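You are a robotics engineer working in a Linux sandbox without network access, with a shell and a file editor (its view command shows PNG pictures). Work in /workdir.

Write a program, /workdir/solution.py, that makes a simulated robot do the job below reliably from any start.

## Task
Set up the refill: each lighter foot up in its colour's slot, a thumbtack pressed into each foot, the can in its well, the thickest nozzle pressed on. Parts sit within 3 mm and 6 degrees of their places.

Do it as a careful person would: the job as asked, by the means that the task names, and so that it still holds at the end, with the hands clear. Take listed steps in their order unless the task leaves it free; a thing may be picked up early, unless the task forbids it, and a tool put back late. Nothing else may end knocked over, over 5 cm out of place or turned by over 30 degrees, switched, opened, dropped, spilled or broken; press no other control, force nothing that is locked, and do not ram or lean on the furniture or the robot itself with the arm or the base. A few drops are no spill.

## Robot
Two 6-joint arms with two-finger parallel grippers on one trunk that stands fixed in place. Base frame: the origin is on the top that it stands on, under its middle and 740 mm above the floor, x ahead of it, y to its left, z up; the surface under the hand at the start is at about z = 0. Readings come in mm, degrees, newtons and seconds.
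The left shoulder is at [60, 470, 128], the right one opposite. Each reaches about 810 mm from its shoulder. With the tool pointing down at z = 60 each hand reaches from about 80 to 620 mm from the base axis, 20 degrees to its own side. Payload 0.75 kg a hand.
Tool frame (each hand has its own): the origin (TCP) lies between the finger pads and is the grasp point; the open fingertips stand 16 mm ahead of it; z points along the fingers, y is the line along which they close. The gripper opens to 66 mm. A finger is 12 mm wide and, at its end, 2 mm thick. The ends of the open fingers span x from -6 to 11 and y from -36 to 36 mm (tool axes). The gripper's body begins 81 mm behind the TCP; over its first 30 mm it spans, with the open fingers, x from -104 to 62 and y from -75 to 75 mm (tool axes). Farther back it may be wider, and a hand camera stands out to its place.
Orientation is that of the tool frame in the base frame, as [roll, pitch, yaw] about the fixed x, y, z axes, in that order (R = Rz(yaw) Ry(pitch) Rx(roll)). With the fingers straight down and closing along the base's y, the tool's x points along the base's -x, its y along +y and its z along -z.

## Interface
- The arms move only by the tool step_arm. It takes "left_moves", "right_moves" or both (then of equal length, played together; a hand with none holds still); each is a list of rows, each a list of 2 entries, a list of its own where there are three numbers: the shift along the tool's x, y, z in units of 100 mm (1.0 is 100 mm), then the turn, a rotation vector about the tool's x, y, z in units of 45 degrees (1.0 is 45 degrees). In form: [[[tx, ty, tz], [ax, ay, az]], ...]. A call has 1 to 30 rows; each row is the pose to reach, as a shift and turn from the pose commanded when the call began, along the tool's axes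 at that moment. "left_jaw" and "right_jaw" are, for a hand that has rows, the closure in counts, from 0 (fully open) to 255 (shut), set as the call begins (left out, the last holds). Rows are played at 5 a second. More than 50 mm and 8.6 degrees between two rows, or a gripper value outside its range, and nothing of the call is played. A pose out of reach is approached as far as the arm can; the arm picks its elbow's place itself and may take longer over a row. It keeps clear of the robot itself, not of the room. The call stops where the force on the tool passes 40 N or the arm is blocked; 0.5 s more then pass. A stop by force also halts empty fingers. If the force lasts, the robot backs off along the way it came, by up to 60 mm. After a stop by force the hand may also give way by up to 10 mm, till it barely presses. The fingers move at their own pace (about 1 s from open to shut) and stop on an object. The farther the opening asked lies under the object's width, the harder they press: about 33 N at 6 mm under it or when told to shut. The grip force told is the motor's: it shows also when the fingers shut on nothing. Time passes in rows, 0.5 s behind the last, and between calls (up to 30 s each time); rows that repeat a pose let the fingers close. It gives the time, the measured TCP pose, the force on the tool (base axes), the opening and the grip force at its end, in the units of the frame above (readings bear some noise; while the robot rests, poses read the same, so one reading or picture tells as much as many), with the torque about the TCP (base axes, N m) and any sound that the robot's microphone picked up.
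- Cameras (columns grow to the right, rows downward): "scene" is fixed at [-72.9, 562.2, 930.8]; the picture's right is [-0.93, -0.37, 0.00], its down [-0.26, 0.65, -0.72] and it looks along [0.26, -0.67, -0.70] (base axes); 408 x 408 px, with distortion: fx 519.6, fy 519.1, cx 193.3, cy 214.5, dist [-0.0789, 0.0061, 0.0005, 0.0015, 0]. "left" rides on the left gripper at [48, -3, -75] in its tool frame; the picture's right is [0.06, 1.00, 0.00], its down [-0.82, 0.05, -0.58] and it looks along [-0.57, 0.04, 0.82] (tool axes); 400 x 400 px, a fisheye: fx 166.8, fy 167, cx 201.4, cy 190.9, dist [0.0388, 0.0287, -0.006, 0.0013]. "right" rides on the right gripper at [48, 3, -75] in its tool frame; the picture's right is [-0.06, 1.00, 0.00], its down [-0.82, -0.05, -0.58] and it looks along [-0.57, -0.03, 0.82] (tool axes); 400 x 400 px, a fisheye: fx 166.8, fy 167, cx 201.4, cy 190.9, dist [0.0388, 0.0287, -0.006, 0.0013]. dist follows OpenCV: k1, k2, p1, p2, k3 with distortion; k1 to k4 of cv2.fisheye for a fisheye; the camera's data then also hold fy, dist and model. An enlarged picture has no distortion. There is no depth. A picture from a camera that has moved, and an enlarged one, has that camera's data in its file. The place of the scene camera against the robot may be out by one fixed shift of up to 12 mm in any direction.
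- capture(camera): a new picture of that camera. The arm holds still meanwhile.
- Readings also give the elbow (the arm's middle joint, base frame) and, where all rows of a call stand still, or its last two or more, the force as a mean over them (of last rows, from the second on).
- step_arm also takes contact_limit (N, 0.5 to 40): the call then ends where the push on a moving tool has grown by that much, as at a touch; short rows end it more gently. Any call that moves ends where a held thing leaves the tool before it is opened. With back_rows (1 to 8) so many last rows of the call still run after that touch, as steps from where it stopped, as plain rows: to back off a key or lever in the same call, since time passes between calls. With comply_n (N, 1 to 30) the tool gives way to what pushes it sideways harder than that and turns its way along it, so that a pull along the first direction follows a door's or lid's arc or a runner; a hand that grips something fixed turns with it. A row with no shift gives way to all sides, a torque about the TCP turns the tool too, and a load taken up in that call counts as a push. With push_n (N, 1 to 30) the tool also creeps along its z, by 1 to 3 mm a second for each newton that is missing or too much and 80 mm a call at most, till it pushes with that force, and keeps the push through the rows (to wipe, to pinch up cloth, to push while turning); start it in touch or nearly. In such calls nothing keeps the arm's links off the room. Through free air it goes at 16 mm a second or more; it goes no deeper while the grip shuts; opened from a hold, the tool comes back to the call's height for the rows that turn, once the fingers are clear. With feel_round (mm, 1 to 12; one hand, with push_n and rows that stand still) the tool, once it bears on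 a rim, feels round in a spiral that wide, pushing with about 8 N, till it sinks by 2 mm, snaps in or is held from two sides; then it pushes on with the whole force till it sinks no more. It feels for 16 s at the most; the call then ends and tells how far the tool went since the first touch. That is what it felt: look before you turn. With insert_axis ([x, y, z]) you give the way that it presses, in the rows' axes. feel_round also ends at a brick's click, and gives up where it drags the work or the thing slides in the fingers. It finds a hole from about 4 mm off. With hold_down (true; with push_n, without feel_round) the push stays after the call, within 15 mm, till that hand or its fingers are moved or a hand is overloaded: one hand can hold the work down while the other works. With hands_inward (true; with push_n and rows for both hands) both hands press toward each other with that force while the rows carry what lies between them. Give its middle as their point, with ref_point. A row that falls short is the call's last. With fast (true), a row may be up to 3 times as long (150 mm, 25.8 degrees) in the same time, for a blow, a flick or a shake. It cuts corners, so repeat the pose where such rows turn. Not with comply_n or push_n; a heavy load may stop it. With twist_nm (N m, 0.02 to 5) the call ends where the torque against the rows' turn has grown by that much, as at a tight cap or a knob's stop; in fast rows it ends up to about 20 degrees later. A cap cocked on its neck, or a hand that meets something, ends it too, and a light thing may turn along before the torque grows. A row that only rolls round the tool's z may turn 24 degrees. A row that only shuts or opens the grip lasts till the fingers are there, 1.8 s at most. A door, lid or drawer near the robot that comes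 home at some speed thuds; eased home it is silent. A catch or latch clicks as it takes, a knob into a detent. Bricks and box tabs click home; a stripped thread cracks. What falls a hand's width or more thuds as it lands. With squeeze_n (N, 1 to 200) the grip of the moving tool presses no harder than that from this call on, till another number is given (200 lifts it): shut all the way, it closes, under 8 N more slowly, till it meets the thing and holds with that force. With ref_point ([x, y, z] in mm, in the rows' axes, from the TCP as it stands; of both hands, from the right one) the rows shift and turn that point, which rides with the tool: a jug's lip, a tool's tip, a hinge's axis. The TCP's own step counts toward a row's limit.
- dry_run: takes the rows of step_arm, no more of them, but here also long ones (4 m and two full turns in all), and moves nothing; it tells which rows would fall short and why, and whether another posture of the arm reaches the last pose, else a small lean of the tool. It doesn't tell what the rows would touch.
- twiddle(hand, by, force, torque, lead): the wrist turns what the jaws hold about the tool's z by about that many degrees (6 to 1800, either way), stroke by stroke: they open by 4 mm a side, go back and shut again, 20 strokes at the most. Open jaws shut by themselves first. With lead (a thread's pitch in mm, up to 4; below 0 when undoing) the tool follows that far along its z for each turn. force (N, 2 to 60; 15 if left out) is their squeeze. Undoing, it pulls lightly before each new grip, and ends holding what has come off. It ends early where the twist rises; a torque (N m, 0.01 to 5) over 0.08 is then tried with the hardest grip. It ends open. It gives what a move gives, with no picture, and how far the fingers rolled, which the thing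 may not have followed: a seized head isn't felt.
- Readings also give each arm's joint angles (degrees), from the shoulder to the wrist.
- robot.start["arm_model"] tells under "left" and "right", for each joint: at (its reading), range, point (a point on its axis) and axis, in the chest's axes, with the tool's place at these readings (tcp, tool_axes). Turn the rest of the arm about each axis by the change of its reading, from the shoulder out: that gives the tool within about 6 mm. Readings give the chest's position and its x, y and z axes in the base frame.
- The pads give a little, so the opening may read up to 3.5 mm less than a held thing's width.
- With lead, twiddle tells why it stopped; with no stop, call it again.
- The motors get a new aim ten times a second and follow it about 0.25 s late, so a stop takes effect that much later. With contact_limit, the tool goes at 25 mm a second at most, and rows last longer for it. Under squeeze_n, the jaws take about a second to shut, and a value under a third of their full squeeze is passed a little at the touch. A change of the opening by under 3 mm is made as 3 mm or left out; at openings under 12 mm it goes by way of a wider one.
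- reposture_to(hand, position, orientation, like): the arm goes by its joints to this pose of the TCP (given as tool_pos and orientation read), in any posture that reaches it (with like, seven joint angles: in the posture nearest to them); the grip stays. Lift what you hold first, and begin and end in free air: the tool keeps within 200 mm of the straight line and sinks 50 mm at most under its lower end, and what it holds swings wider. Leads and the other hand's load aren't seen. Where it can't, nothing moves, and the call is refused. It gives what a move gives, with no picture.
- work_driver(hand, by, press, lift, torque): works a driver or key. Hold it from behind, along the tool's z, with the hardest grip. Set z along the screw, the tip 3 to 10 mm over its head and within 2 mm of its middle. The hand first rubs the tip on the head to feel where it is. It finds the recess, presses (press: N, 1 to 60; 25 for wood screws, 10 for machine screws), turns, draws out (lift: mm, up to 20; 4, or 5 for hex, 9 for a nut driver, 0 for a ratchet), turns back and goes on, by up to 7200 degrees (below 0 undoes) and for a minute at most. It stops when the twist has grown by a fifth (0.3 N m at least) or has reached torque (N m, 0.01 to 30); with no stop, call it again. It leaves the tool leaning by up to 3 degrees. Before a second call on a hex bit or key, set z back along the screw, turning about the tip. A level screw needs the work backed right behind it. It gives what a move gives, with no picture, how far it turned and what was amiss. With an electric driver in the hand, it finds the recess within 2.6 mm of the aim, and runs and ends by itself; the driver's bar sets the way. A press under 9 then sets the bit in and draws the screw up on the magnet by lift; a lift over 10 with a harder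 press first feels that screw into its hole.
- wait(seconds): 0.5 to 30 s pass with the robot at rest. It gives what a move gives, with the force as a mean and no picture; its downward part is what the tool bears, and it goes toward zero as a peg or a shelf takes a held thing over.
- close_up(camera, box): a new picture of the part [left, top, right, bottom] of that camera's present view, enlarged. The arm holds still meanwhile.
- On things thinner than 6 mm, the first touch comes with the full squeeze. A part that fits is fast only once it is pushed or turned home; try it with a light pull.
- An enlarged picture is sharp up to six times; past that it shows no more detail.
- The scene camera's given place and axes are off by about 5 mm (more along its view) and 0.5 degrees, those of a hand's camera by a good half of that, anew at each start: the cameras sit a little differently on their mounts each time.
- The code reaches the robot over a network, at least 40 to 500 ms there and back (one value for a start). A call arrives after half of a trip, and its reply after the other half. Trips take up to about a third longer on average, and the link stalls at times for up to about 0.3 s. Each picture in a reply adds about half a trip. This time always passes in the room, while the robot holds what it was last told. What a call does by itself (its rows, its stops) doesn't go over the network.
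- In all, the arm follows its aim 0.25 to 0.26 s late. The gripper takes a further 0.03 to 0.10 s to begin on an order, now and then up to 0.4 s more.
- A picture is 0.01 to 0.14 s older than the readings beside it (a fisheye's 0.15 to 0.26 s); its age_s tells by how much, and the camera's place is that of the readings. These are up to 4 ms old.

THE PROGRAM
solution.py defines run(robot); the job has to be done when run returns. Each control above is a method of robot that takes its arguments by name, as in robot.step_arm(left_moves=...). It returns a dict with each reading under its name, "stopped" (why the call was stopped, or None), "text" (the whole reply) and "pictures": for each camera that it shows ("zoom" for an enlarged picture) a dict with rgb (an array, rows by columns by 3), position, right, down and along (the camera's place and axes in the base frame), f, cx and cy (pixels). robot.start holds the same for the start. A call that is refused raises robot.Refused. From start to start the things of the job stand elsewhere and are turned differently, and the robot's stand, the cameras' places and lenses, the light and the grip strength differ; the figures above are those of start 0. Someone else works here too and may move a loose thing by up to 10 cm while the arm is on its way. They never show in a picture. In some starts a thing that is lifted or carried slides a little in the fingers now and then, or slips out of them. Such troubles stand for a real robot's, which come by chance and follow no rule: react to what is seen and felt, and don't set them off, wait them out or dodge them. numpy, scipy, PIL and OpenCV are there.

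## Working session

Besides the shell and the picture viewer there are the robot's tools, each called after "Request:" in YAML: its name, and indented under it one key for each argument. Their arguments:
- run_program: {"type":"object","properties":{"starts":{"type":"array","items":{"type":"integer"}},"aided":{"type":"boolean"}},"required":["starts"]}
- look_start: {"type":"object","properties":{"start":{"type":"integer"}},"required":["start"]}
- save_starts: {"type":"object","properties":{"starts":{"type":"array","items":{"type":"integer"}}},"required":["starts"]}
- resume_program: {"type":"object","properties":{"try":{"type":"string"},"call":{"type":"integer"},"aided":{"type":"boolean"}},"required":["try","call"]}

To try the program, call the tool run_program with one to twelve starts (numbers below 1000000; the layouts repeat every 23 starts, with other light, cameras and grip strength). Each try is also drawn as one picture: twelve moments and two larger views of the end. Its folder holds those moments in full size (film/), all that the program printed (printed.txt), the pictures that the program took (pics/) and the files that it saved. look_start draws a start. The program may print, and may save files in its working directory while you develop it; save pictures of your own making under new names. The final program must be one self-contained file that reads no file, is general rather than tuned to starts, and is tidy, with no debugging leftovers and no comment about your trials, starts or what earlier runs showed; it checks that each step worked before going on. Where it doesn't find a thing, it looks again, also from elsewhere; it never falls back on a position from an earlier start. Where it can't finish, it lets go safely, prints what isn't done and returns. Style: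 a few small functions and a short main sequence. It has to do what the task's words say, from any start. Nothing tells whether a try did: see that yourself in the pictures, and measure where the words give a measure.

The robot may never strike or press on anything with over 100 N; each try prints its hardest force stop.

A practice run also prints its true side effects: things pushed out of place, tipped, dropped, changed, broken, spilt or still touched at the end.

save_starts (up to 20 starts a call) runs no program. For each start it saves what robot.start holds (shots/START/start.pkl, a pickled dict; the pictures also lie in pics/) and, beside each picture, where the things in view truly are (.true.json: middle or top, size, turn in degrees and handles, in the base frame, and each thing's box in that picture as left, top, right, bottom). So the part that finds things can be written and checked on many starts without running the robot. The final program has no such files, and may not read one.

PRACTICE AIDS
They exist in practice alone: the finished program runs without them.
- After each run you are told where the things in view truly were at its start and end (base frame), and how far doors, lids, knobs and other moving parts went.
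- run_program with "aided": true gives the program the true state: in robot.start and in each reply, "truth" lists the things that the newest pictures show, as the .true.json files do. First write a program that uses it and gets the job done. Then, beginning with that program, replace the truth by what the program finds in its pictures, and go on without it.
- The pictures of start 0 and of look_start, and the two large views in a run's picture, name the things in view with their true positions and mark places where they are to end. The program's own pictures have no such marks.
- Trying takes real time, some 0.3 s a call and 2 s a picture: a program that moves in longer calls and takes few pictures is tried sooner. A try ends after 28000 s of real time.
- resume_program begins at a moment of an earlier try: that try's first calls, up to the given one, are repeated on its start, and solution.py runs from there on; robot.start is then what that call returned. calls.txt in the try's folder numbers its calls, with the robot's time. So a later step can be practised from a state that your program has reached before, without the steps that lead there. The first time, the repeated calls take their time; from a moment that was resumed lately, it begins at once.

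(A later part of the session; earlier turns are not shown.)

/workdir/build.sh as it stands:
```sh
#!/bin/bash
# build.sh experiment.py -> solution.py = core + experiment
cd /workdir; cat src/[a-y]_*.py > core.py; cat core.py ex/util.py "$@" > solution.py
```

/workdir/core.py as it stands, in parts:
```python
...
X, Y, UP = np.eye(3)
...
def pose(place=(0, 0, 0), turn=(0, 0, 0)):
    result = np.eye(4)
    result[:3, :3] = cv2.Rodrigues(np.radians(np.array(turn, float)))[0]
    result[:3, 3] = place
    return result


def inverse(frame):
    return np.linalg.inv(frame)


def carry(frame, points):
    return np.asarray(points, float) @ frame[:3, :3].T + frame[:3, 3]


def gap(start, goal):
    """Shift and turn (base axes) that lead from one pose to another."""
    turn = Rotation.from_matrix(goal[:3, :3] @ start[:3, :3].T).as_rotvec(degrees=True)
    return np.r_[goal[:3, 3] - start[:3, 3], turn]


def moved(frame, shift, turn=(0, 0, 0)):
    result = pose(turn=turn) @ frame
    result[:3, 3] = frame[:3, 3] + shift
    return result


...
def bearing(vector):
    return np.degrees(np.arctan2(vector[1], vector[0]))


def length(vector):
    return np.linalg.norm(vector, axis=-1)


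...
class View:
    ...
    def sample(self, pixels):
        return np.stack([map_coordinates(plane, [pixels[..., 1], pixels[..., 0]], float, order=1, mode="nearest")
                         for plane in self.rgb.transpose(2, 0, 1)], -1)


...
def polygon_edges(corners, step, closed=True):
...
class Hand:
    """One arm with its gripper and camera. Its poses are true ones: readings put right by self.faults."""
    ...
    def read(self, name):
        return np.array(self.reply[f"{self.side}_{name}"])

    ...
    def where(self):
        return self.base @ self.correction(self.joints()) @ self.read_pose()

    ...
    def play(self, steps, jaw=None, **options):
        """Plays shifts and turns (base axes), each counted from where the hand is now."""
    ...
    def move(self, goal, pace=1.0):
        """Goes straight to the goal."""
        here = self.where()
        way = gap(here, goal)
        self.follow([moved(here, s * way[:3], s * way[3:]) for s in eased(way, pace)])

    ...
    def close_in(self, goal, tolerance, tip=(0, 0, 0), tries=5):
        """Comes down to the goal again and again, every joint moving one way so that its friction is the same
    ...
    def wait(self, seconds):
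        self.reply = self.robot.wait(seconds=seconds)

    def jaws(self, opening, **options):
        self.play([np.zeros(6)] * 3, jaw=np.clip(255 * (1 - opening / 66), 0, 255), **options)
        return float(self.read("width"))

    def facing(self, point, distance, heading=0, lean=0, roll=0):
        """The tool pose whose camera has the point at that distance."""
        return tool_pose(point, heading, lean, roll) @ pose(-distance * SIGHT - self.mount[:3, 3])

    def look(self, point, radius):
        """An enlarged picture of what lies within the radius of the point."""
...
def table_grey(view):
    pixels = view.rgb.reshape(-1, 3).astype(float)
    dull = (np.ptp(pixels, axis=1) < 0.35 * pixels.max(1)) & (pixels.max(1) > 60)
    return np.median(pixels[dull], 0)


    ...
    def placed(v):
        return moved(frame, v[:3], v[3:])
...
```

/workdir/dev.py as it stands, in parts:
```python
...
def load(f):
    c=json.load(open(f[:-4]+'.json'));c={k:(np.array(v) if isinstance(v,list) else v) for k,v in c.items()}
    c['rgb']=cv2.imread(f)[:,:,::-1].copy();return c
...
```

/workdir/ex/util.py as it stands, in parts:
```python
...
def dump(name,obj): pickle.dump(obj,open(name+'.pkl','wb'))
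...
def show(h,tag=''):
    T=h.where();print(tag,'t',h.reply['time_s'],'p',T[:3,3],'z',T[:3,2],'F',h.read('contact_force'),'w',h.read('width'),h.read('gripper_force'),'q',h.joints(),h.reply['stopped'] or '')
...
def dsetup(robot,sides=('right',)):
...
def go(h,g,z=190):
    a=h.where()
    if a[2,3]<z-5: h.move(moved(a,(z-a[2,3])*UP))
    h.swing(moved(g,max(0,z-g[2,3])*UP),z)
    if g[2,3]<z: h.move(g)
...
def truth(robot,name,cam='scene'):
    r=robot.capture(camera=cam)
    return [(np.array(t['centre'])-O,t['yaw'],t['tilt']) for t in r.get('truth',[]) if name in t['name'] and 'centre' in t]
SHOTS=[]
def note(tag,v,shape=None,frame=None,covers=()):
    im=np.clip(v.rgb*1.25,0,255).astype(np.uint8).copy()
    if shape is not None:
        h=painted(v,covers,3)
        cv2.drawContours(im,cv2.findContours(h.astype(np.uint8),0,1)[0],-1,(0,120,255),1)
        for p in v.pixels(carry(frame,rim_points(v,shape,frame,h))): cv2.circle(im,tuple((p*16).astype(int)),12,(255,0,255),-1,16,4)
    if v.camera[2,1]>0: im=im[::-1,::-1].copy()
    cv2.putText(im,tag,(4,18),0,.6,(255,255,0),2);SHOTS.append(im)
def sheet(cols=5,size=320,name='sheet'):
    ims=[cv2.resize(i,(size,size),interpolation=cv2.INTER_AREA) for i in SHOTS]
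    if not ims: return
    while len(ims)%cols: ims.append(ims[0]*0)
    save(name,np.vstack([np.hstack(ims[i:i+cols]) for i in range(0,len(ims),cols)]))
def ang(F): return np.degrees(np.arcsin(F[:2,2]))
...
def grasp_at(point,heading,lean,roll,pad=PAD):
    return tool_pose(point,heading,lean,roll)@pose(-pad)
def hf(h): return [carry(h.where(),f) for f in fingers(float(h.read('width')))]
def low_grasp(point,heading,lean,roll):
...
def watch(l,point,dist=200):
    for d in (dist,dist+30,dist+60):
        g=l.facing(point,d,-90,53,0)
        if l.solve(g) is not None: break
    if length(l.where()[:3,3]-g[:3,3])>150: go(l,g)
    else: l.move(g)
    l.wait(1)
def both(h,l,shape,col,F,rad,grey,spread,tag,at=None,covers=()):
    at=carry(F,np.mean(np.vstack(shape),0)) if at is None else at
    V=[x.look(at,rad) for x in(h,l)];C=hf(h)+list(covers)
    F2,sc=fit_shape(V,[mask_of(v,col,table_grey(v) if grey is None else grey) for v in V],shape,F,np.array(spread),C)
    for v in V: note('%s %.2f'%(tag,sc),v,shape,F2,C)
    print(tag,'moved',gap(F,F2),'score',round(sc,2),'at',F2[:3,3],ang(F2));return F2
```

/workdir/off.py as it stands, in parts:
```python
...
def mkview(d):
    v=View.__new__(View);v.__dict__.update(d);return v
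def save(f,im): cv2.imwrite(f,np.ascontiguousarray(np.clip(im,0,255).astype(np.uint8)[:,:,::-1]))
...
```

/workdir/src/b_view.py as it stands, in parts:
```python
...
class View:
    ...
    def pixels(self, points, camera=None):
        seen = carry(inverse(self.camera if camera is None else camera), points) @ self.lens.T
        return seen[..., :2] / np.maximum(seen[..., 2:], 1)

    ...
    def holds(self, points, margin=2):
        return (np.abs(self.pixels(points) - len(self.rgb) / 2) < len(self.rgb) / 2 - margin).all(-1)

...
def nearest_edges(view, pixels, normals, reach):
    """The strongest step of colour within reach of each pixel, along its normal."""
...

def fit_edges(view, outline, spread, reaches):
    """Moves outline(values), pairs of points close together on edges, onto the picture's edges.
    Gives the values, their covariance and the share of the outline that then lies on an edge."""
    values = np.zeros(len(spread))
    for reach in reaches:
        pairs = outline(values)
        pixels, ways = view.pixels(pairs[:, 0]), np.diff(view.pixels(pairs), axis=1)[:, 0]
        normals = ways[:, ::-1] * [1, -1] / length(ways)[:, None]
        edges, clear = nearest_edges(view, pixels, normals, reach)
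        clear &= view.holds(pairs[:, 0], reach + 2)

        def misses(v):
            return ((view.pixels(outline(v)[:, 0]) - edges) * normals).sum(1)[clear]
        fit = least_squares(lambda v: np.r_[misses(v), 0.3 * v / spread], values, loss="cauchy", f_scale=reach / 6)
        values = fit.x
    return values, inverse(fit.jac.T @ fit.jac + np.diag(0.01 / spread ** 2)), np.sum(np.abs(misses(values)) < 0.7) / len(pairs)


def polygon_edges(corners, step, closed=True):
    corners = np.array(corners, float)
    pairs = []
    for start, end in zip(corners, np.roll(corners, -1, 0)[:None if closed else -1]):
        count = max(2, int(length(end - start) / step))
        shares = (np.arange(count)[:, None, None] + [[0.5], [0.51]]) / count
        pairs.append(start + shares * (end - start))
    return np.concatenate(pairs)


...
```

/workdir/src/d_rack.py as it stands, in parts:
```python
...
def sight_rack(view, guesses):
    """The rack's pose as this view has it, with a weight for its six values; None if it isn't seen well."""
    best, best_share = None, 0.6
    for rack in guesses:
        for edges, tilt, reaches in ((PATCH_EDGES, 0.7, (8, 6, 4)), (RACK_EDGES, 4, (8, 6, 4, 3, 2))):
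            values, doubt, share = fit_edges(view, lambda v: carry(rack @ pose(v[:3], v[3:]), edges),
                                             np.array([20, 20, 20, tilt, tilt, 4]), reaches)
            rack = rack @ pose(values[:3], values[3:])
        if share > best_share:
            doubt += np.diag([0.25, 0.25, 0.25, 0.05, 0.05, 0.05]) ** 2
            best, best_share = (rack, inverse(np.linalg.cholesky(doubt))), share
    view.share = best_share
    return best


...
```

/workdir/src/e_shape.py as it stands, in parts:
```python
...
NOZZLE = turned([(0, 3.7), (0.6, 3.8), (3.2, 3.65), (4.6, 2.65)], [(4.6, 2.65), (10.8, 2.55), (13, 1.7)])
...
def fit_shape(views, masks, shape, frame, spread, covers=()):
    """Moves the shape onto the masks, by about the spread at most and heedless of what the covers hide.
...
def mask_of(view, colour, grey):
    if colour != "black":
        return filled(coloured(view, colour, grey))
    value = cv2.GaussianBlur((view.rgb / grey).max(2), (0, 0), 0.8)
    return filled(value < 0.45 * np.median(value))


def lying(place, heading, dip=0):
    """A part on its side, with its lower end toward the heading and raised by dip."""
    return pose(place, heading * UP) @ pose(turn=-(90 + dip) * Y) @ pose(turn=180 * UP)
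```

```bash
cd /workdir && rm -f tmp/a.png && python - <<'E'
import re
s=open('src/b_view.py').read()
a=s.index('def fit_edges');b=s.index('def polygon_edges')
s=s[:a]+'''def fit_edges(views, outlines, placed, spread, reaches):
    """Moves outlines(view, pose), pairs of points close together on a thing's edges, onto the pictures' edges.
    Gives placed(values) for the best values, their covariance and the share of the outlines then on an edge."""
    values, spread = np.zeros(len(spread)), np.maximum(spread, 1e-3)
    for reach in reaches:
        matches, count = [], 0
        for view in views:
            pairs = outlines(view, placed(values))
            ends = view.pixels(carry(placed(values), pairs))
            normals = (ends[:, 1] - ends[:, 0])[:, ::-1] * [1, -1]
            normals /= length(normals)[:, None]
            edges, clear = nearest_edges(view, ends[:, 0], normals, reach)
            clear &= view.holds(carry(placed(values), pairs[:, 0]), reach + 2)
            matches.append((view, pairs[clear, 0], edges[clear], normals[clear]))
            count += len(pairs)

        def misses(v):
            return np.concatenate([((view.pixels(carry(placed(v), points)) - edges) * normals).sum(1)
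                                   for view, points, edges, normals in matches])
        fit = least_squares(lambda v: np.r_[misses(v), 0.3 * v / spread], values, loss="cauchy", f_scale=reach / 6)
        values = fit.x
    doubt = inverse(fit.jac.T @ fit.jac + np.diag(0.01 / spread ** 2))
    return placed(values), doubt, np.sum(np.abs(misses(values)) < 0.7) / max(count, 1)


'''+s[b:]
open('src/b_view.py','w').write(s)
s=open('src/d_rack.py').read()
s=s.replace('''            values, doubt, share = fit_edges(view, lambda v: carry(rack @ pose(v[:3], v[3:]), edges),
                                             np.array([20, 20, 20, tilt, tilt, 4]), reaches)
            rack = rack @ pose(values[:3], values[3:])
''','''            rack, doubt, share = fit_edges([view], lambda *_: edges, lambda v: rack @ pose(v[:3], v[3:]),
                                           [20, 20, 20, tilt, tilt, 4], reaches)
''')
open('src/d_rack.py','w').write(s)
E
./build.sh ex/none.py; cat > an1.py <<'E'
from off import *
L=pickle.load(open(f'runs/013_start2/log.pkl','rb'))
V=[mkview(L[i][2]) for i in(10,11,12)]
def ring(r,z,a): 
    a=np.radians(a)[:,None]+[0,.01];return np.stack([r*np.cos(a),r*np.sin(a),z+0*a],-1)
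def model(view,F,d):
    e=carry(inverse(F),view.camera[:3,3]);b=bearing(e);el=np.degrees(np.arctan2(e[2]-125,length(e[:2])))
    al=np.arange(0,360,10.);fr=np.linspace(-80,80,18)+b
    o=[ring(d[0],d[1],fr),ring(d[2],d[1],fr),ring(d[3],d[4],al),ring(d[5],d[4],al),ring(d[6],d[7],al[::2]),ring(d[8],d[9],al[::3])]
    if 1:
        o+=[ring(d[0],d[10],fr[3:-3]),ring(d[3],d[11],fr[3:-3])]
        for sg in(1,-1):
            n=np.array([np.cos(np.radians(b+90*sg)),np.sin(np.radians(b+90*sg)),0])
            o.append(n*d[8]+(np.linspace(129,138,8)[:,None]+[0,.1])[...,None]*UP)
    return np.concatenate(o)
d=np.array([19.7,117,17.7,13.4,127,11,5,127,1.4,140,113,124]);Fs=[pose((80,-56,0))]*3
x=np.r_[d,np.zeros(6)]
def frames(x): return [pose((80+x[12]+(x[14] if k==1 else x[16] if k==2 else 0)*0,-56+x[13]+(x[15] if k==1 else x[17] if k==2 else 0),0)) for k in range(3)]
for reach in(10,8,6,4,3,2,2):
    M=[]
    for v,F in zip(V,frames(x)):
        e=v.pixels(carry(F,model(v,F,x)));n=(e[:,1]-e[:,0])[:,::-1]*[1,-1];n/=length(n)[:,None]
        E,c=nearest_edges(v,e[:,0],n,reach);c&=v.holds(carry(F,model(v,F,x)[:,0]),5);M.append((E,n,c))
    def res(x): return np.concatenate([((v.pixels(carry(F,model(v,F,x)[:,0]))-E)*n).sum(1)[c] for v,F,(E,n,c) in zip(V,frames(x),M)]+[(x[:12]-d)*(3 if reach>5 else .3),x[12:]*.1])
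    x=least_squares(res,x,loss='cauchy',f_scale=reach/5).x
    print(x,np.mean(abs(res(x))<.7))
ims=[]
for v,F in zip(V,frames(x)):
    im=cv2.resize(v.rgb,None,fx=1.5,fy=1.5,interpolation=2)
    for p in (v.pixels(carry(F,model(v,F,x)[:,0]))+.5)*1.5-.5: cv2.circle(im,tuple((p*16).astype(int)),20,(255,0,255),-1,16,4)
    ims.append(im)
save('tmp/a.png',np.hstack(ims))
E
python an1.py
```

```text
[ 19.67 117.72  17.59  13.58 127.24  10.85   4.87 127.27   1.21 139.2  114.64 125.12  -0.05  -0.05  -0.     0.21   0.    -0.26] 0.359504132231405
[ 19.68 117.87  17.61  13.59 127.3   10.81   4.89 127.31   1.18 138.98 114.75 125.12  -0.06  -0.03   0.     0.21   0.    -0.34] 0.448
[ 19.67 117.88  17.59  13.59 127.33  10.82   4.89 127.34   1.26 139.02 114.73 125.1   -0.06  -0.05  -0.     0.22   0.    -0.34] 0.4979919678714859
[ 19.63 117.85  17.56  13.58 127.34  10.85   4.85 127.34   1.36 139.05 114.72 125.08  -0.03  -0.07  -0.     0.21   0.    -0.32] 0.6052631578947368
[ 19.59 117.8   17.52  13.56 127.33  10.89   4.84 127.33   1.4  139.04 114.67 125.05   0.02  -0.1   -0.     0.22   0.    -0.27] 0.6816326530612244
[ 19.56 117.77  17.48  13.55 127.33  10.93   4.83 127.31   1.41 139.02 114.63 125.03   0.06  -0.12  -0.     0.23   0.    -0.24] 0.7432712215320911
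[ 19.56 117.77  17.48  13.55 127.32  10.93   4.82 127.31   1.41 139.02 114.62 125.03   0.06  -0.13  -0.     0.24  -0.    -0.24] 0.7443298969072165
```

View /workdir/tmp/a.png

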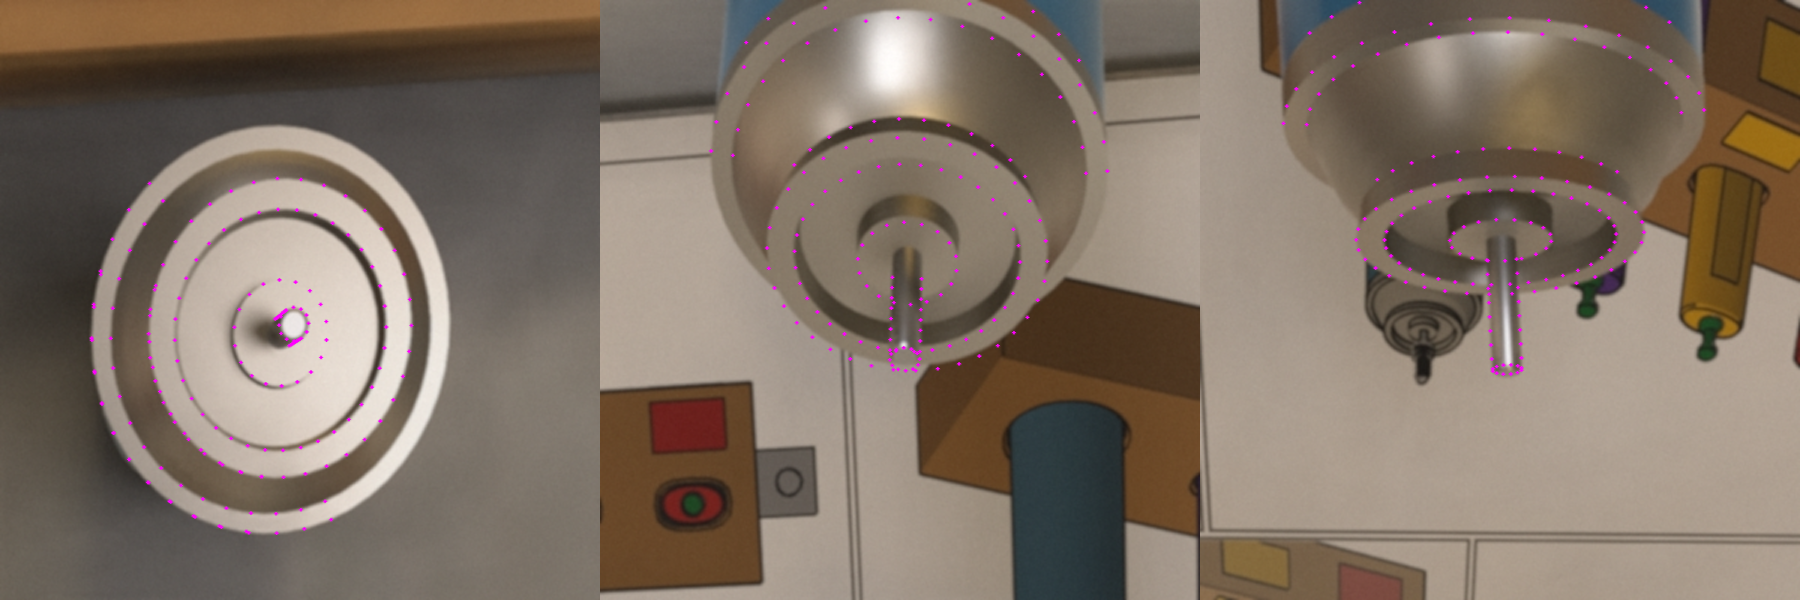

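```bash
cd /workdir && cat >> src/e_shape.py <<'E'


def can_edges(view, frame):
    """The rims and the stem of the can's top, as far as they face this view."""
    front = bearing(carry(inverse(frame), view.camera[:3, 3]))
    rims = []
    for radius, z, span in ((19.6, 117.8, 90), (17.5, 117.8, 90), (19.6, 114.7, 55), (13.55, 127.3, 175),
                            (10.9, 127.3, 175), (13.55, 125, 55), (4.85, 127.3, 100), (1.4, 139.4, 160)):
        angles = np.radians(front + np.linspace(-span, span, 8 + int(radius * span / 90)))[:, None] + [0, 0.01]
        rims.append(np.stack([radius * np.cos(angles), radius * np.sin(angles), np.full(angles.shape, z)], -1))
    sides = [carry(pose(turn=front * UP), polygon_edges([(0, y, 129), (0, y, 138)], 1.2, False)) for y in (1.4, -1.4)]
    return np.concatenate(rims + sides)


def fit_can(views, frame, reach, spread):
    """Searches within the reach of the frame for the can's top. Gives its pose and how well it is seen (0 to 1)."""
    shifts = np.array([(x, y, 0) for x, y in itertools.product(np.arange(-reach, reach + 0.1, 0.8), repeat=2)])
    strength = 0
    for view in views:
        ends = view.pixels(carry(frame, can_edges(view, frame)) + shifts[:, None, None])
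        across = (ends[..., 1, :] - ends[..., 0, :])[..., ::-1] * [1, -1]
        across *= 2 / length(across)[..., None]
        steps = length(view.sample(ends[..., 0, :] + across) - view.sample(ends[..., 0, :] - across))
        strength = strength + np.minimum(steps, 40).mean(1)
    top = moved(frame, shifts[np.argmax(strength)]) @ pose(127 * UP)
    frame, _, share = fit_edges(views, can_edges, lambda v: moved(top, v[:3], v[3:]) @ pose(-127 * UP), spread, (5, 3, 2, 2))
    return frame, share
E
cat >> ex/util.py <<'E'
def snap(name,hands,**kw):
    pickle.dump(([{k:v for k,v in h.__dict__.items() if k not in('robot','sightings')} for h in hands],kw),open(f'/workdir/cache/{name}.pkl','wb'))
def unsnap(robot,name):
    D,kw=pickle.load(open(f'/workdir/cache/{name}.pkl','rb'));H=[]
    for d in D:
        h=Hand.__new__(Hand);h.__dict__.update(d);h.robot=robot;h.wait(.5);H.append(h)
    return H,kw
def notee(tag,v,pts):
    im=np.clip(v.rgb*1.25,0,255).astype(np.uint8).copy()
    for p in v.pixels(pts): cv2.circle(im,tuple((p.clip(-999,999)*16).astype(int)),12,(255,0,255),-1,16,4)
    if v.camera[2,1]>0: im=im[::-1,::-1].copy()
    cv2.putText(im,tag,(4,18),0,.6,(255,255,0),2);SHOTS.append(im)
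def seecan(hs,F,reach,spread,tag,rad=30):
    V=[x.look(carry(F,122*UP),rad) for x in hs];t=time.time();F2,sc=fit_can(V,F,reach,np.array(spread))
    for v in V: notee('%s %.2f'%(tag,sc),v,carry(F2,can_edges(v,F2)[:,0]))
    print(tag,'stem',carry(F2,140*UP),ang(F2),round(sc,2),round(time.time()-t,1));return F2
E
cat > ex/e5.py <<'E'
def run(robot):
    try: main(robot)
    finally: sheet()
def main(robot):
    h,l=dsetup(robot,('right','left'))
    tr={t['name']:np.array(t['centre'])-O for t in robot.start['truth'] if 'centre' in t}
    c=tr['small gas can']*[1,1,0];nz=tr['thick adapter nozzle']
    go(h,h.facing(c+120*UP,170,0,15));h.wait(1);F=seecan([h],pose(c+[6,-7,0]),14,[3,3,0,0,0,0],'can',45);print(c);grey=table_grey(h.look(c,100))
    g=grasp_at(carry(F,103*UP),0,0,0);go(h,moved(g,60*UP));h.move(moved(g,20*UP));h.close_in(g,1,tries=3);h.jaws(0);show(h,'can')
    held=inverse(h.where())@moved(F,gap(g,h.where())[:3]@g[:3,1]*g[:3,1]);h.move(moved(g,70*UP))
    seat=pose((0,-75,6));h.move(moved(seat,45*UP+20*UP)@inverse(held));h.move(moved(seat,45*UP)@inverse(held));watch(l,np.array([0,-75,110]),260)
    tip=held[:3,3]
    h.log=[];h.close_in(moved(seat,33*UP)@inverse(held),.7,tip);print(h.log)
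    for z in (24,12,3,0):
        h.move(moved(seat,z*UP)@inverse(held),.4);print(z,carry(h.where(),tip),h.read('contact_force'))
    h.jaws(66);h.move(moved(h.where(),70*UP));print(truth(robot,'can'))
    if nz[2]>5:
        F=pose(nz*[1,1,0]);hd,ro=90,0;G=[F]
    else: hd,ro=-35,180;G=[lying(nz,hd,11)@pose(-6*UP)]
    go(h,h.facing(nz,160,hd,40,ro));h.wait(1);v=h.look(nz,18)
    F,sc=fit_shape([v],[mask_of(v,'black',grey)],NOZZLE,G[0],np.array([10,10,0,0,0,30*(ro>0)]),hf(h));note('pre %.2f'%sc,v,NOZZLE,F)
    g=low_grasp(carry(F,11*UP),bearing(-F[:3,2]),40,180) if ro else grasp_at(carry(F,9*UP),hd,42,0,np.array([3.8,0,14]))
    h.jaws(20);h.move(moved(g,20*UP));h.log=[];h.close_in(moved(g,3*UP*(ro>0)),.8)
    if ro: h.move(moved(g,-.5*UP),.3)
    print('down',h.log,gap(g,h.where()));note('down',h.look(nz,18))
    h.jaws(0);show(h,'shut');held=inverse(h.where())@moved(F,gap(g,h.where())[:3]@g[:3,1]*g[:3,1]);h.move(moved(h.where(),30*UP));show(h,'up')
    top=pose((0,-75,146));R=pose(turn=-bearing((top@inverse(held))[:3,2])*UP);top=top@R
    go(h,moved(top,15*UP)@inverse(held));watch(l,top[:3,3],220)
    C=seecan([h,l],seat,3,[3,3,1,1,1,0],'can')
    top=pose(carry(C,140*UP))@R
    F=both(h,l,NOZZLE,'black',h.where()@held,22,grey,[2,1,3,3,10,0],'held',top[:3,3]+8*UP);held=inverse(h.where())@F;tip=held[:3,3]
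    h.move(moved(top,6*UP)@inverse(held))
    h.log=[];h.close_in(moved(top,2*UP)@inverse(held),.5,tip,8);print(h.log)
    F=both(h,l,NOZZLE,'black',h.where()@held,16,grey,[2,1,3,3,10,0],'over',top[:3,3]);held=inverse(h.where())@F;tip=held[:3,3]
    snap('noz',[h,l],held=held,top=top,grey=grey);robot.wait(seconds=0.77)
    for z in (-1,-3,-6,-9,-10):
        h.move(moved(top,z*UP)@inverse(held),.3);print(z,carry(h.where(),tip)-top[:3,3],h.read('contact_force'),h.read('width'))
        if z in(-3,): both(h,l,NOZZLE,'black',h.where()@held,16,grey,[2,1,3,3,10,0],'z%d'%z,top[:3,3])
    h.jaws(30);h.move(h.where()@pose(-30*UP));h.wait(1)
    both(h,l,NOZZLE,'black',moved(top,-7*UP),16,grey,[3,3,5,10,10,0],'end');print(truth(robot,'thick'))
E
./build.sh ex/e5.py
```

```text
(no output)
```

Request:
run_program:
  starts: [11]
  aided: true

```text
start 11: the program ran to its end; ended at 143 s after 78 calls; force stops 0; side effects: none; picture: runs/016_start11/film.png
truly, at the start (base frame, mm): empty lighter middle [125.0, -335.0, 7.0], turned 9.0 degrees; empty lighter middle [280.0, -411.0, 7.0], turned 25.0 degrees; empty lighter middle [364.0, -424.0, 7.0], turned 30.0 degrees; small gas can middle [422.0, -250.0, 70.0], turned 87.0 degrees; thumbtack middle [397.0, 30.0, 4.0], turned 157.0 degrees; thumbtack middle [106.0, -161.0, 4.0], turned 167.0 degrees; thumbtack middle [243.0, 23.0, 4.0], turned -107.0 degrees; thick adapter nozzle middle [187.0, -280.0, 3.0], turned 56.0 degrees; burner tube middle [335.0, 295.0, 104.0], turned -90.0 degrees; wind shield middle [335.0, 295.0, 109.0], turned -90.0 degrees; scrap tray middle [265.0, 455.0, 9.0], turned -90.0 degrees; bench burner middle [335.0, 295.0, 38.0], turned -90.0 degrees; burner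 leaflet middle [614.0, 325.0, 133.0], turned -90.0 degrees; sooty jet middle [295.0, 165.0, 21.0], turned -90.0 degrees; new jet middle [255.0, 165.0, 21.0], turned -90.0 degrees; light switch rocker middle [736.0, -500.0, 453.0], turned to 7.0 degrees (shut -7.0, open 7.0)
truly, at the end (base frame, mm): empty lighter middle [125.0, -335.0, 7.0], turned 9.0 degrees; empty lighter middle [280.0, -411.0, 7.0], turned 25.0 degrees; empty lighter middle [364.0, -424.0, 7.0], turned 30.0 degrees; small gas can middle [355.0, -240.0, 76.0], turned 84.0 degrees; thumbtack middle [397.0, 30.0, 4.0], turned 157.0 degrees; thick adapter nozzle middle [355.0, -240.0, 147.0], turned -124.0 degrees; refill leaflet middle [621.0, -158.0, 133.0], turned -91.0 degrees; sooty jet middle [295.0, 165.0, 21.0], turned -90.0 degrees; new jet middle [255.0, 165.0, 21.0], turned -90.0 degrees; burner tube middle [335.0, 295.0, 104.0], turned -90.0 degrees; wind shield middle [335.0, 295.0, 109.0], turned -90.0 degrees
truly, parts that move: light switch rocker turns from -7 (shut) to 7 (open) degrees: 7 at the start, 7 to 7 on the way, 7 at the end
can stem [ 67.27 -84.95 140.  ] [-0. -0.] 0.72 0.2
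[ 67. -85.   0.]
can t 14.0 p [ 71.03 -84.25 115.34] z [-0.01  0.   -1.  ] F [-1.   0.4  4. ] w 37.8 33.5 q [30.6 15.7 90.7  1.8 73.2 29.7] 
[array([-0.5,  1.4,  0.6]), array([ 0.8, -1.9, -0.3]), array([0.1, 1.3, 1.5]), array([ 0.4, -0.8, -1.4]), array([ 1.4, -1.4, -0.3])]
24 [  0.21 -74.34  30.  ] [ 0.2 -0.3  2.3]
12 [  0.01 -75.22  18.4 ] [0.8 0.5 1.9]
3 [  0.64 -74.85   8.88] [0.9 0.1 1.5]
0 [  0.48 -75.15   6.51] [0.8 0.1 1.4]
[(array([  0., -75.,  76.]), 87.0, 0)]
down [array([ 0.3, -1.5, -4.2]), array([0.1, 1.4, 0.4]), array([ 0.8, -1.3, -0.5]), array([-0.1,  0.9,  0.7]), array([0.5, 0.4, 1.3])] [ 0.4  -0.88  0.61 -0.22 -0.11 -0.31]
shut t 85.2 p [-179.81 -109.13   14.07] z [ 0.55 -0.35 -0.76] F [-2.  -0.4  8. ] w 3.9 33.4 q [ 88.9   7.7 138.6 -36.9  62.7 -32.7] 
up t 86.5 p [-179.31 -113.63   40.29] z [ 0.54 -0.36 -0.76] F [ 0.  -0.6 -4.3] w 3.9 33.3 q [ 88.7   2.6 138.2 -35.1  67.7 -36.8] 
can stem [ -0.07 -75.74 146.  ] [-0.17  0.04] 0.51 0.1
held moved [  0.43  -0.06  -2.48  14.27 -20.65   0.  ] score 0.77 at [  0.49 -74.7  159.14] [-20.24 -14.21]
[array([-2.5, -1.7, -4.2]), array([ 1.6, -0.4, -0.3]), array([-0.6,  0.6,  0.7]), array([ 0.8, -1.4, -0.7]), array([-1.1,  0.7,  0.2]), array([ 1.3, -1.4, -1.1]), array([-0.2,  2.1,  0.7]), array([-0.9, -1.3,  1.2])]
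over moved [-0.26  0.76  0.79 -0.07 -0.32  0.  ] score 0.85 at [  0.61 -73.69 147.58] [-0.33  0.18]
-1 [ 1.32  0.71 -1.6 ] [1.4 4.6 4.3] 4.0
-3 [ 0.99  0.54 -1.69] [1.5 5.4 7. ] 4.0
z-3 moved [ 0.03 -0.21 -0.18  0.9  -1.8   0.  ] score 0.84 at [  0.94 -75.4  144.14] [-2.09 -0.79]
-6 [ 0.48  0.34 -1.95] [0.5 3.8 9.3] 4.0
-9 [ 0.48  0.36 -2.05] [-1.2  2.9 15.5] 4.0
-10 [ 1.01  0.89 -2.24] [-3.8 -4.6 23.3] 4.0
end moved [ 0.22  0.71  2.19  0.04 -0.9  -0.  ] score 0.89 at [  0.14 -75.02 141.2 ] [-0.9  -0.04]
[(array([  0., -75., 147.]), -124.0, 0)]
```

View /workdir/runs/016_start11/sheet.png

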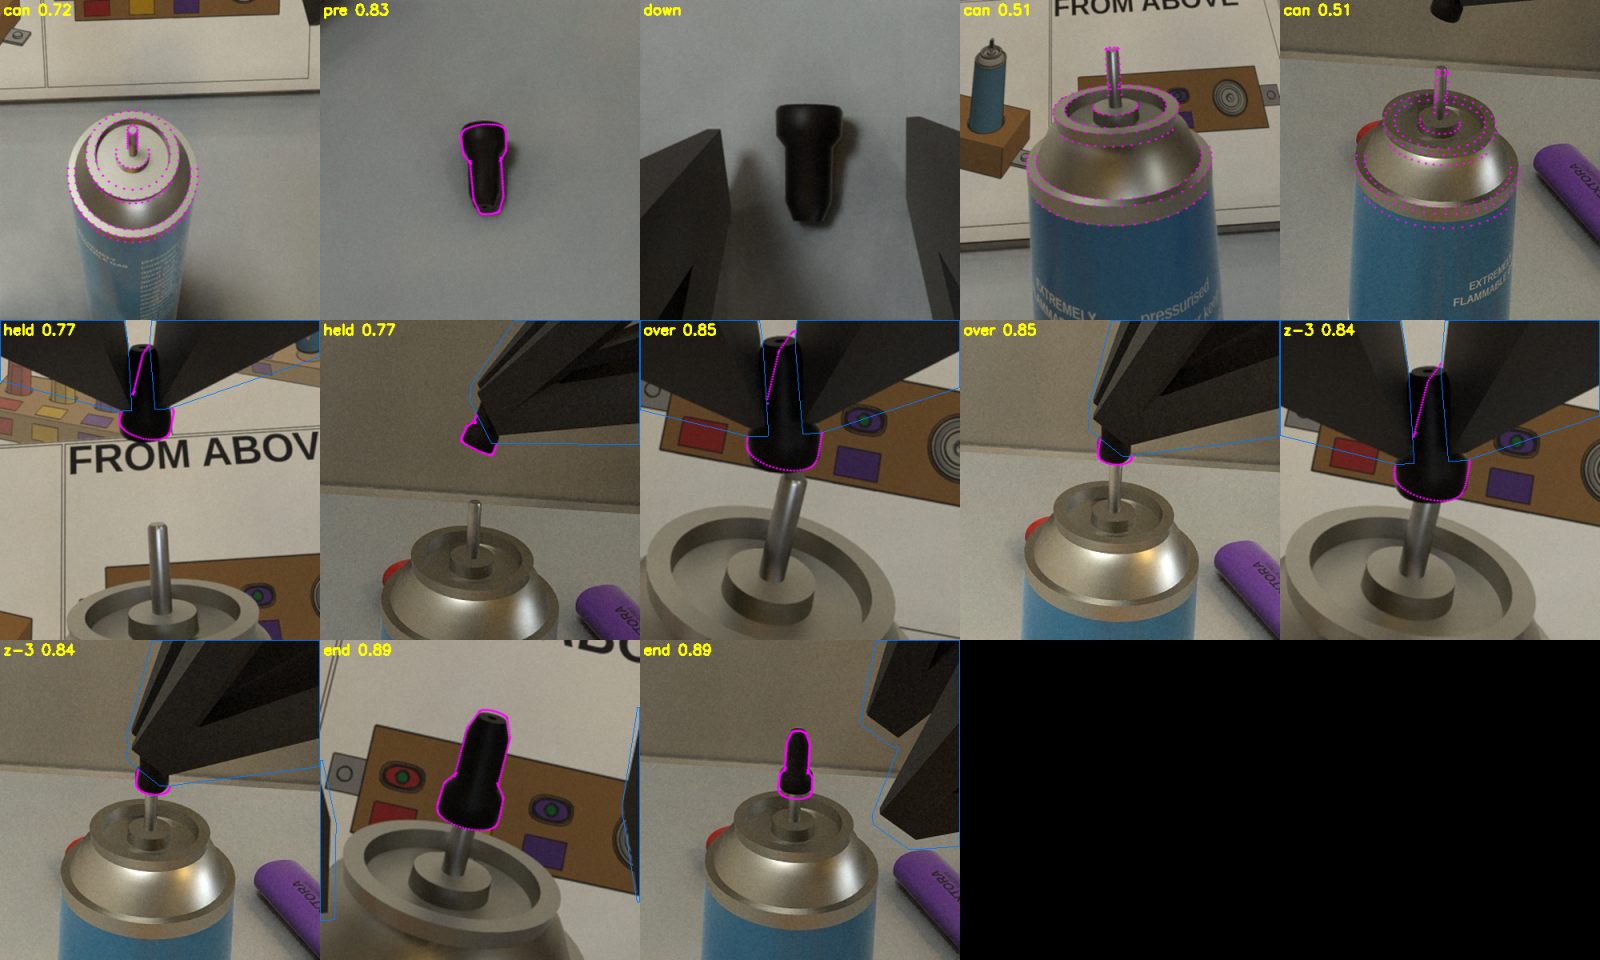

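```bash
cd /workdir && ls runs/016_start11/film; python -c "
import cv2;i=cv2.imread('runs/016_start11/film.png');print(i.shape);cv2.imwrite('tmp/a.png',i[-(i.shape[1]//2*3//4+40):])"; cat runs/016_start11/calls.txt | tail -22 | cut -c1-100
```

```text
00_0s.png
01_12s.png
02_32s.png
03_44s.png
04_50s.png
05_63s.png
06_82s.png
07_95s.png
08_108s.png
09_120s.png
10_142s.png
11_143s.png
(1000, 1280, 3)
57 114.0 s step_arm
58 117.2 s step_arm
59 120.5 s step_arm
60 123.7 s step_arm
61 127.0 s step_arm
62 130.2 s step_arm
63 130.3 s close_up
64 130.6 s close_up
65 132.1 s wait
66 133.2 s step_arm
67 134.2 s step_arm
68 134.3 s close_up
69 134.5 s close_up
70 135.7 s step_arm
71 136.7 s step_arm
72 137.9 s step_arm
73 139.6 s step_arm
74 140.8 s step_arm
75 142.4 s wait
76 142.6 s close_up
77 142.8 s close_up
78 143.3 s capture
```

View /workdir/tmp/a.png

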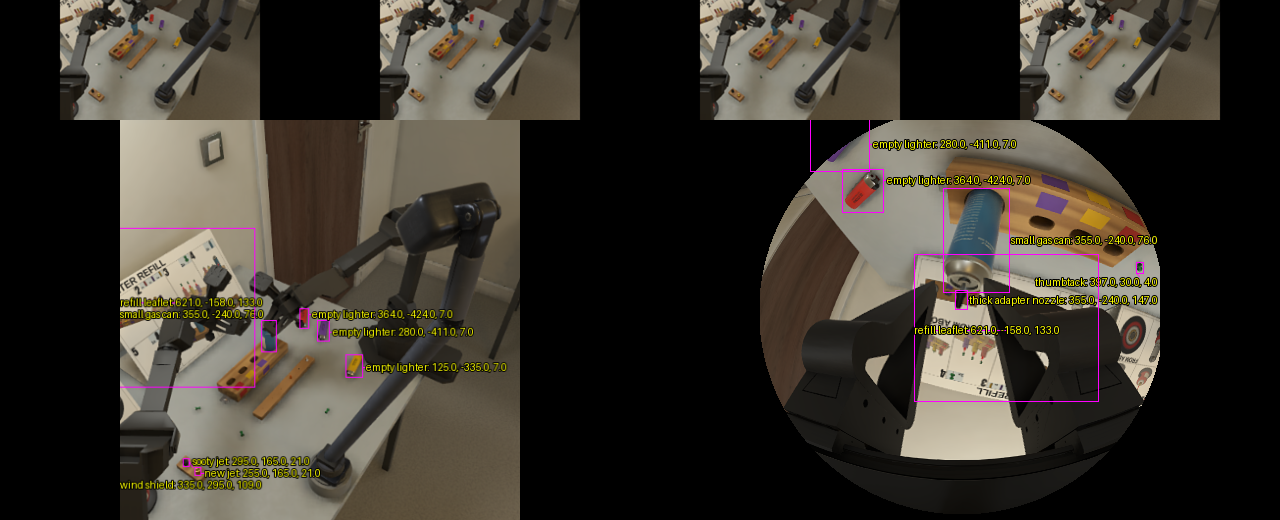

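```bash
cd /workdir && cat > ex/e6.py <<'E'
def run(robot):
    try: main(robot)
    finally: sheet()
def main(robot):
    (h,l),s=unsnap(robot,'noz');grey=s['grey']
    F=pose((0.1,-75,141.2))
    g=grasp_at(carry(F,10*UP),0,0,0)
    h.jaws(20);go(h,moved(g,25*UP));h.log=[];h.close_in(g,.6);print(h.log)
    both(h,l,NOZZLE,'black',F,16,grey,[3,3,5,1,1,0],'pre')
    h.jaws(0);show(h);z0=h.where()[2,3]
    for z in (2,4,6,8,10,12,14):
        h.play([np.r_[-2*UP,0,0,0]]*3);print(z,h.where()[:3,3]-g[:3,3],h.read('contact_force'),h.read('width'),h.reply['stopped'],h.reply.get('sound'),h.reply['text'][-100:] if 'click' in h.reply['text'] else '')
        if z in(6,10,14):both(h,l,NOZZLE,'black',F,16,grey,[3,3,5,1,1,0],'z%d'%z)
        if h.reply['stopped']: break
    print(list(h.reply))
    h.jaws(20);h.move(moved(g,25*UP));h.wait(1)
    both(h,l,NOZZLE,'black',F,16,grey,[3,3,5,10,10,0],'end');print(truth(robot,'thick'))
E
./build.sh ex/e6.py
```

```text
(no output)
```

Request:
resume_program:
  try: "016_start11"
  call: 77
  aided: true

```text
start 11: the program ran to its end; ended at 186 s after 33 calls; force stops 0; side effects: none; picture: runs/017_start11/film.png
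truly, at the start (base frame, mm): empty lighter middle [125.0, -335.0, 7.0], turned 9.0 degrees; empty lighter middle [280.0, -411.0, 7.0], turned 25.0 degrees; empty lighter middle [364.0, -424.0, 7.0], turned 30.0 degrees; small gas can middle [422.0, -250.0, 70.0], turned 87.0 degrees; thumbtack middle [397.0, 30.0, 4.0], turned 157.0 degrees; thumbtack middle [106.0, -161.0, 4.0], turned 167.0 degrees; thumbtack middle [243.0, 23.0, 4.0], turned -107.0 degrees; thick adapter nozzle middle [187.0, -280.0, 3.0], turned 56.0 degrees; burner tube middle [335.0, 295.0, 104.0], turned -90.0 degrees; wind shield middle [335.0, 295.0, 109.0], turned -90.0 degrees; scrap tray middle [265.0, 455.0, 9.0], turned -90.0 degrees; bench burner middle [335.0, 295.0, 38.0], turned -90.0 degrees; burner leaflet middle [614.0, 325.0, 133.0], turned -90.0 degrees; sooty jet middle [295.0, 165.0, 21.0], turned -90.0 degrees; new jet middle [255.0, 165.0, 21.0], turned -90.0 degrees; light switch rocker middle [736.0, -500.0, 453.0], turned to 7.0 degrees (shut -7.0, open 7.0)
truly, at the end (base frame, mm): empty lighter middle [125.0, -335.0, 7.0], turned 9.0 degrees; empty lighter middle [280.0, -411.0, 7.0], turned 25.0 degrees; empty lighter middle [364.0, -424.0, 7.0], turned 30.0 degrees; small gas can middle [355.0, -240.0, 76.0], turned 83.0 degrees; thumbtack middle [397.0, 30.0, 4.0], turned 157.0 degrees; thumbtack middle [243.0, 23.0, 4.0], turned -107.0 degrees; thick adapter nozzle middle [355.0, -240.0, 146.0], turned -124.0 degrees; thin adapter nozzle middle [245.0, -270.0, 20.0], turned -90.0 degrees; middling adapter nozzle middle [245.0, -190.0, 20.0], turned -90.0 degrees; refill leaflet middle [621.0, -158.0, 133.0], turned -91.0 degrees; sooty jet middle [295.0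, 165.0, 21.0], turned -90.0 degrees; new jet middle [255.0, 165.0, 21.0], turned -90.0 degrees; burner tube middle [335.0, 295.0, 104.0], turned -90.0 degrees; wind shield middle [335.0, 295.0, 109.0], turned -90.0 degrees
truly, parts that move: light switch rocker turns from -7 (shut) to 7 (open) degrees: 7 at the start, 7 to 7 on the way, 7 at the end
[array([ 0.5, -0.6, -0.8]), array([-1. , -0.3,  0.2]), array([-1.6,  0.3, -0.3]), array([ 2.8, -0.5,  1.5]), array([-1.1,  0.3,  1.3])]
pre moved [-0.03  0.13  0.93  0.44 -3.79 -0.  ] score 0.87 at [  0.07 -74.87 142.13] [-3.79 -0.44]
 t 170.2 p [  4.87 -75.22 161.67] z [-0.01 -0.   -1.  ] F [-0.3 -0.9  4. ] w 4.0 32.7 q [37.2  4.6 96.9  1.4 78.3 36.5] 
2 [ 1.16 -0.02 -1.64] [ 1.3 -0.4  7.8] 4.0 None None 
4 [ 1.46  0.18 -1.64] [0.7 0.6 9.5] 4.0 None None 
6 [ 1.56  0.49 -1.56] [ 2.4  1.5 13.4] 4.0 None None 
z6 moved [ 1.36  0.57  0.9  -0.42 -6.11 -0.  ] score 0.98 at [  1.46 -74.43 142.1 ] [-6.11  0.42]
8 [ 1.75  0.61 -1.67] [ 0.9  0.2 15.1] 4.0 None None 
10 [ 2.05  0.91 -1.59] [ 1.1  0.2 18. ] 4.0 None None 
z10 moved [ 1.88  1.24  0.9  -0.48 -6.45  0.  ] score 0.98 at [  1.98 -73.76 142.1 ] [-6.45  0.48]
12 [ 2.35  1.12 -1.7 ] [ 2.   0.2 20.7] 4.0 None None 
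14 [ 2.54  1.31 -3.01] [ 0.4 -0.2 20.8] 4.0 None None 
z14 moved [ 2.01  1.31 -0.23 -0.83 -4.54  0.  ] score 0.98 at [  2.11 -73.69 140.97] [-4.54  0.83]
['stopped', 'text', 'time_s', 'left_tool_pos', 'left_orientation', 'left_contact_force', 'left_mean force', 'left_torque', 'left_width', 'left_gripper_force', 'left_joint angles', 'left_elbow', 'right_tool_pos', 'right_orientation', 'right_contact_force', 'right_mean force', 'right_torque', 'right_width', 'right_gripper_force', 'right_joint angles', 'right_elbow', "right joints allow a turn about the tool's z of", 'chest position', 'chest axes', 'heard', 'truth', 'pictures']
end moved [ 0.27  0.43 -0.54  0.9  -2.79  0.  ] score 0.88 at [  0.37 -74.57 140.66] [-2.79 -0.9 ]
[(array([  0., -75., 146.]), -124.0, 0)]
```

```bash
cd /workdir && tail -12 runs/017_start11/calls.txt | tr '\n' ';'; cat > ex/e6.py <<'E'
def run(robot):
    try: main(robot)
    finally: sheet()
def main(robot):
    print(robot.start['heard'],robot.start['text'][-600:])
    (h,l),s=unsnap(robot,'noz');grey=s['grey']
    F=pose((0.1,-75,141.2));g=h.where()
    for z in range(16,32,2):
        h.play([np.r_[-.3,-.2,-2,0,0,0]]*3);print(z,h.where()[:3,3]-g[:3,3],h.read('contact_force'),h.read('width'),h.reply['stopped'],h.reply['heard'])
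        if h.reply['stopped']: break
    both(h,l,NOZZLE,'black',F,16,grey,[3,3,5,1,1,0],'z%d'%z)
    h.jaws(20);h.move(moved(g,25*UP));h.wait(1)
    both(h,l,NOZZLE,'black',F,16,grey,[3,3,5,10,10,0],'end');print(truth(robot,'thick'))
E
./build.sh ex/e6.py
```

```text
99 177.1 s close_up;100 177.3 s close_up;101 178.7 s step_arm;102 179.9 s step_arm;103 180.1 s close_up;104 180.2 s close_up;105 182.9 s step_arm;106 184.1 s step_arm;107 185.8 s wait;108 185.9 s close_up;109 186.1 s close_up;110 186.4 s capture;
```

Request:
resume_program:
  try: "017_start11"
  call: 102
  aided: true

```text
start 11: the program crashed; ended at 184 s after 3 calls; force stops 0; side effects: rf nozzle thick is still touched; picture: runs/018_start11/film.png
truly, at the start (base frame, mm): empty lighter middle [125.0, -335.0, 7.0], turned 9.0 degrees; empty lighter middle [280.0, -411.0, 7.0], turned 25.0 degrees; empty lighter middle [364.0, -424.0, 7.0], turned 30.0 degrees; small gas can middle [422.0, -250.0, 70.0], turned 87.0 degrees; thumbtack middle [397.0, 30.0, 4.0], turned 157.0 degrees; thumbtack middle [106.0, -161.0, 4.0], turned 167.0 degrees; thumbtack middle [243.0, 23.0, 4.0], turned -107.0 degrees; thick adapter nozzle middle [187.0, -280.0, 3.0], turned 56.0 degrees; burner tube middle [335.0, 295.0, 104.0], turned -90.0 degrees; wind shield middle [335.0, 295.0, 109.0], turned -90.0 degrees; scrap tray middle [265.0, 455.0, 9.0], turned -90.0 degrees; bench burner middle [335.0, 295.0, 38.0], turned -90.0 degrees; burner leaflet middle [614.0, 325.0, 133.0], turned -90.0 degrees; sooty jet middle [295.0, 165.0, 21.0], turned -90.0 degrees; new jet middle [255.0, 165.0, 21.0], turned -90.0 degrees; light switch rocker middle [736.0, -500.0, 453.0], turned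 to 7.0 degrees (shut -7.0, open 7.0)
truly, at the end (base frame, mm): empty lighter middle [125.0, -335.0, 7.0], turned 9.0 degrees; empty lighter middle [280.0, -411.0, 7.0], turned 25.0 degrees; empty lighter middle [364.0, -424.0, 7.0], turned 30.0 degrees; small gas can middle [356.0, -239.0, 76.0], turned 83.0 degrees; thumbtack middle [397.0, 30.0, 4.0], turned 157.0 degrees; thumbtack middle [106.0, -161.0, 4.0], turned 167.0 degrees; thumbtack middle [243.0, 23.0, 4.0], turned -107.0 degrees; thick adapter nozzle middle [357.0, -238.0, 146.0], turned -123.0 degrees; thin adapter nozzle middle [245.0, -270.0, 20.0], turned -90.0 degrees; middling adapter nozzle middle [245.0, -190.0, 20.0], turned -90.0 degrees; refill leaflet middle [621.0, -158.0, 133.0], turned -91.0 degrees; sooty jet middle [295.0, 165.0, 21.0], turned -90.0 degrees; new jet middle [255.0, 165.0, 21.0], turned -90.0 degrees; wind shield middle [335.0, 295.0, 109.0], turned -90.0 degrees
truly, parts that move: light switch rocker turns from -7 (shut) to 7 (open) degrees: 7 at the start, 7 to 7 on the way, 7 at the end
snap les: [54.5, 40.9, 0.0, 42.7, 36.1, 57.2, -45.6]
left_elbow: [200.2, 274.0, 315.9]
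right_tool_pos: [360.0, -236.4, 161.6]
right_orientation: [177.8, 0.8, -179.6]
right_contact_force: [0.5, -0.6, 20.9]
right_mean force: [0.74, -0.76, 20.98]
right_torque: [-0.15, 0.28, 0.0]
right_width: 4.0
right_gripper_force: 32.8
right_joint angles: [37.2, 3.9, 0.0, 98.0, 1.4, 76.1, 36.5]
right_elbow: [124.3, -421.8, 422.9]
right joints allow a turn about the tool's z of: [130.0, -210.0]
chest position: [0.1, -0.0, 127.9]
chest axes: [[1.0, 0.0, 0.0003], [0.0, 1.0, -0.0002], [-0.0003, 0.0002, 1.0]]
heard: snap
Traceback (most recent call last):
  File "solution.py", line 634, in run
    try: main(robot)
         ~~~~^^^^^^^
  File "solution.py", line 641, in main
    h.play([np.r_[-.3,-.2,-2,0,0,0]]*3);print(z,h.where()[:3,3]-g[:3,3],h.read('contact_force'),h.read('width'),h.reply['stopped'],h.reply['heard'])
                                                                                                                                   ~~~~~~~^^^^^^^^^
KeyError: 'heard'
```

```bash
cd /workdir && sed -i "s/h.reply\['heard'\]/h.reply.get('heard')/; /robot.start\['heard'\]/d" ex/e6.py && ./build.sh ex/e6.py
```

```text
(no output)
```

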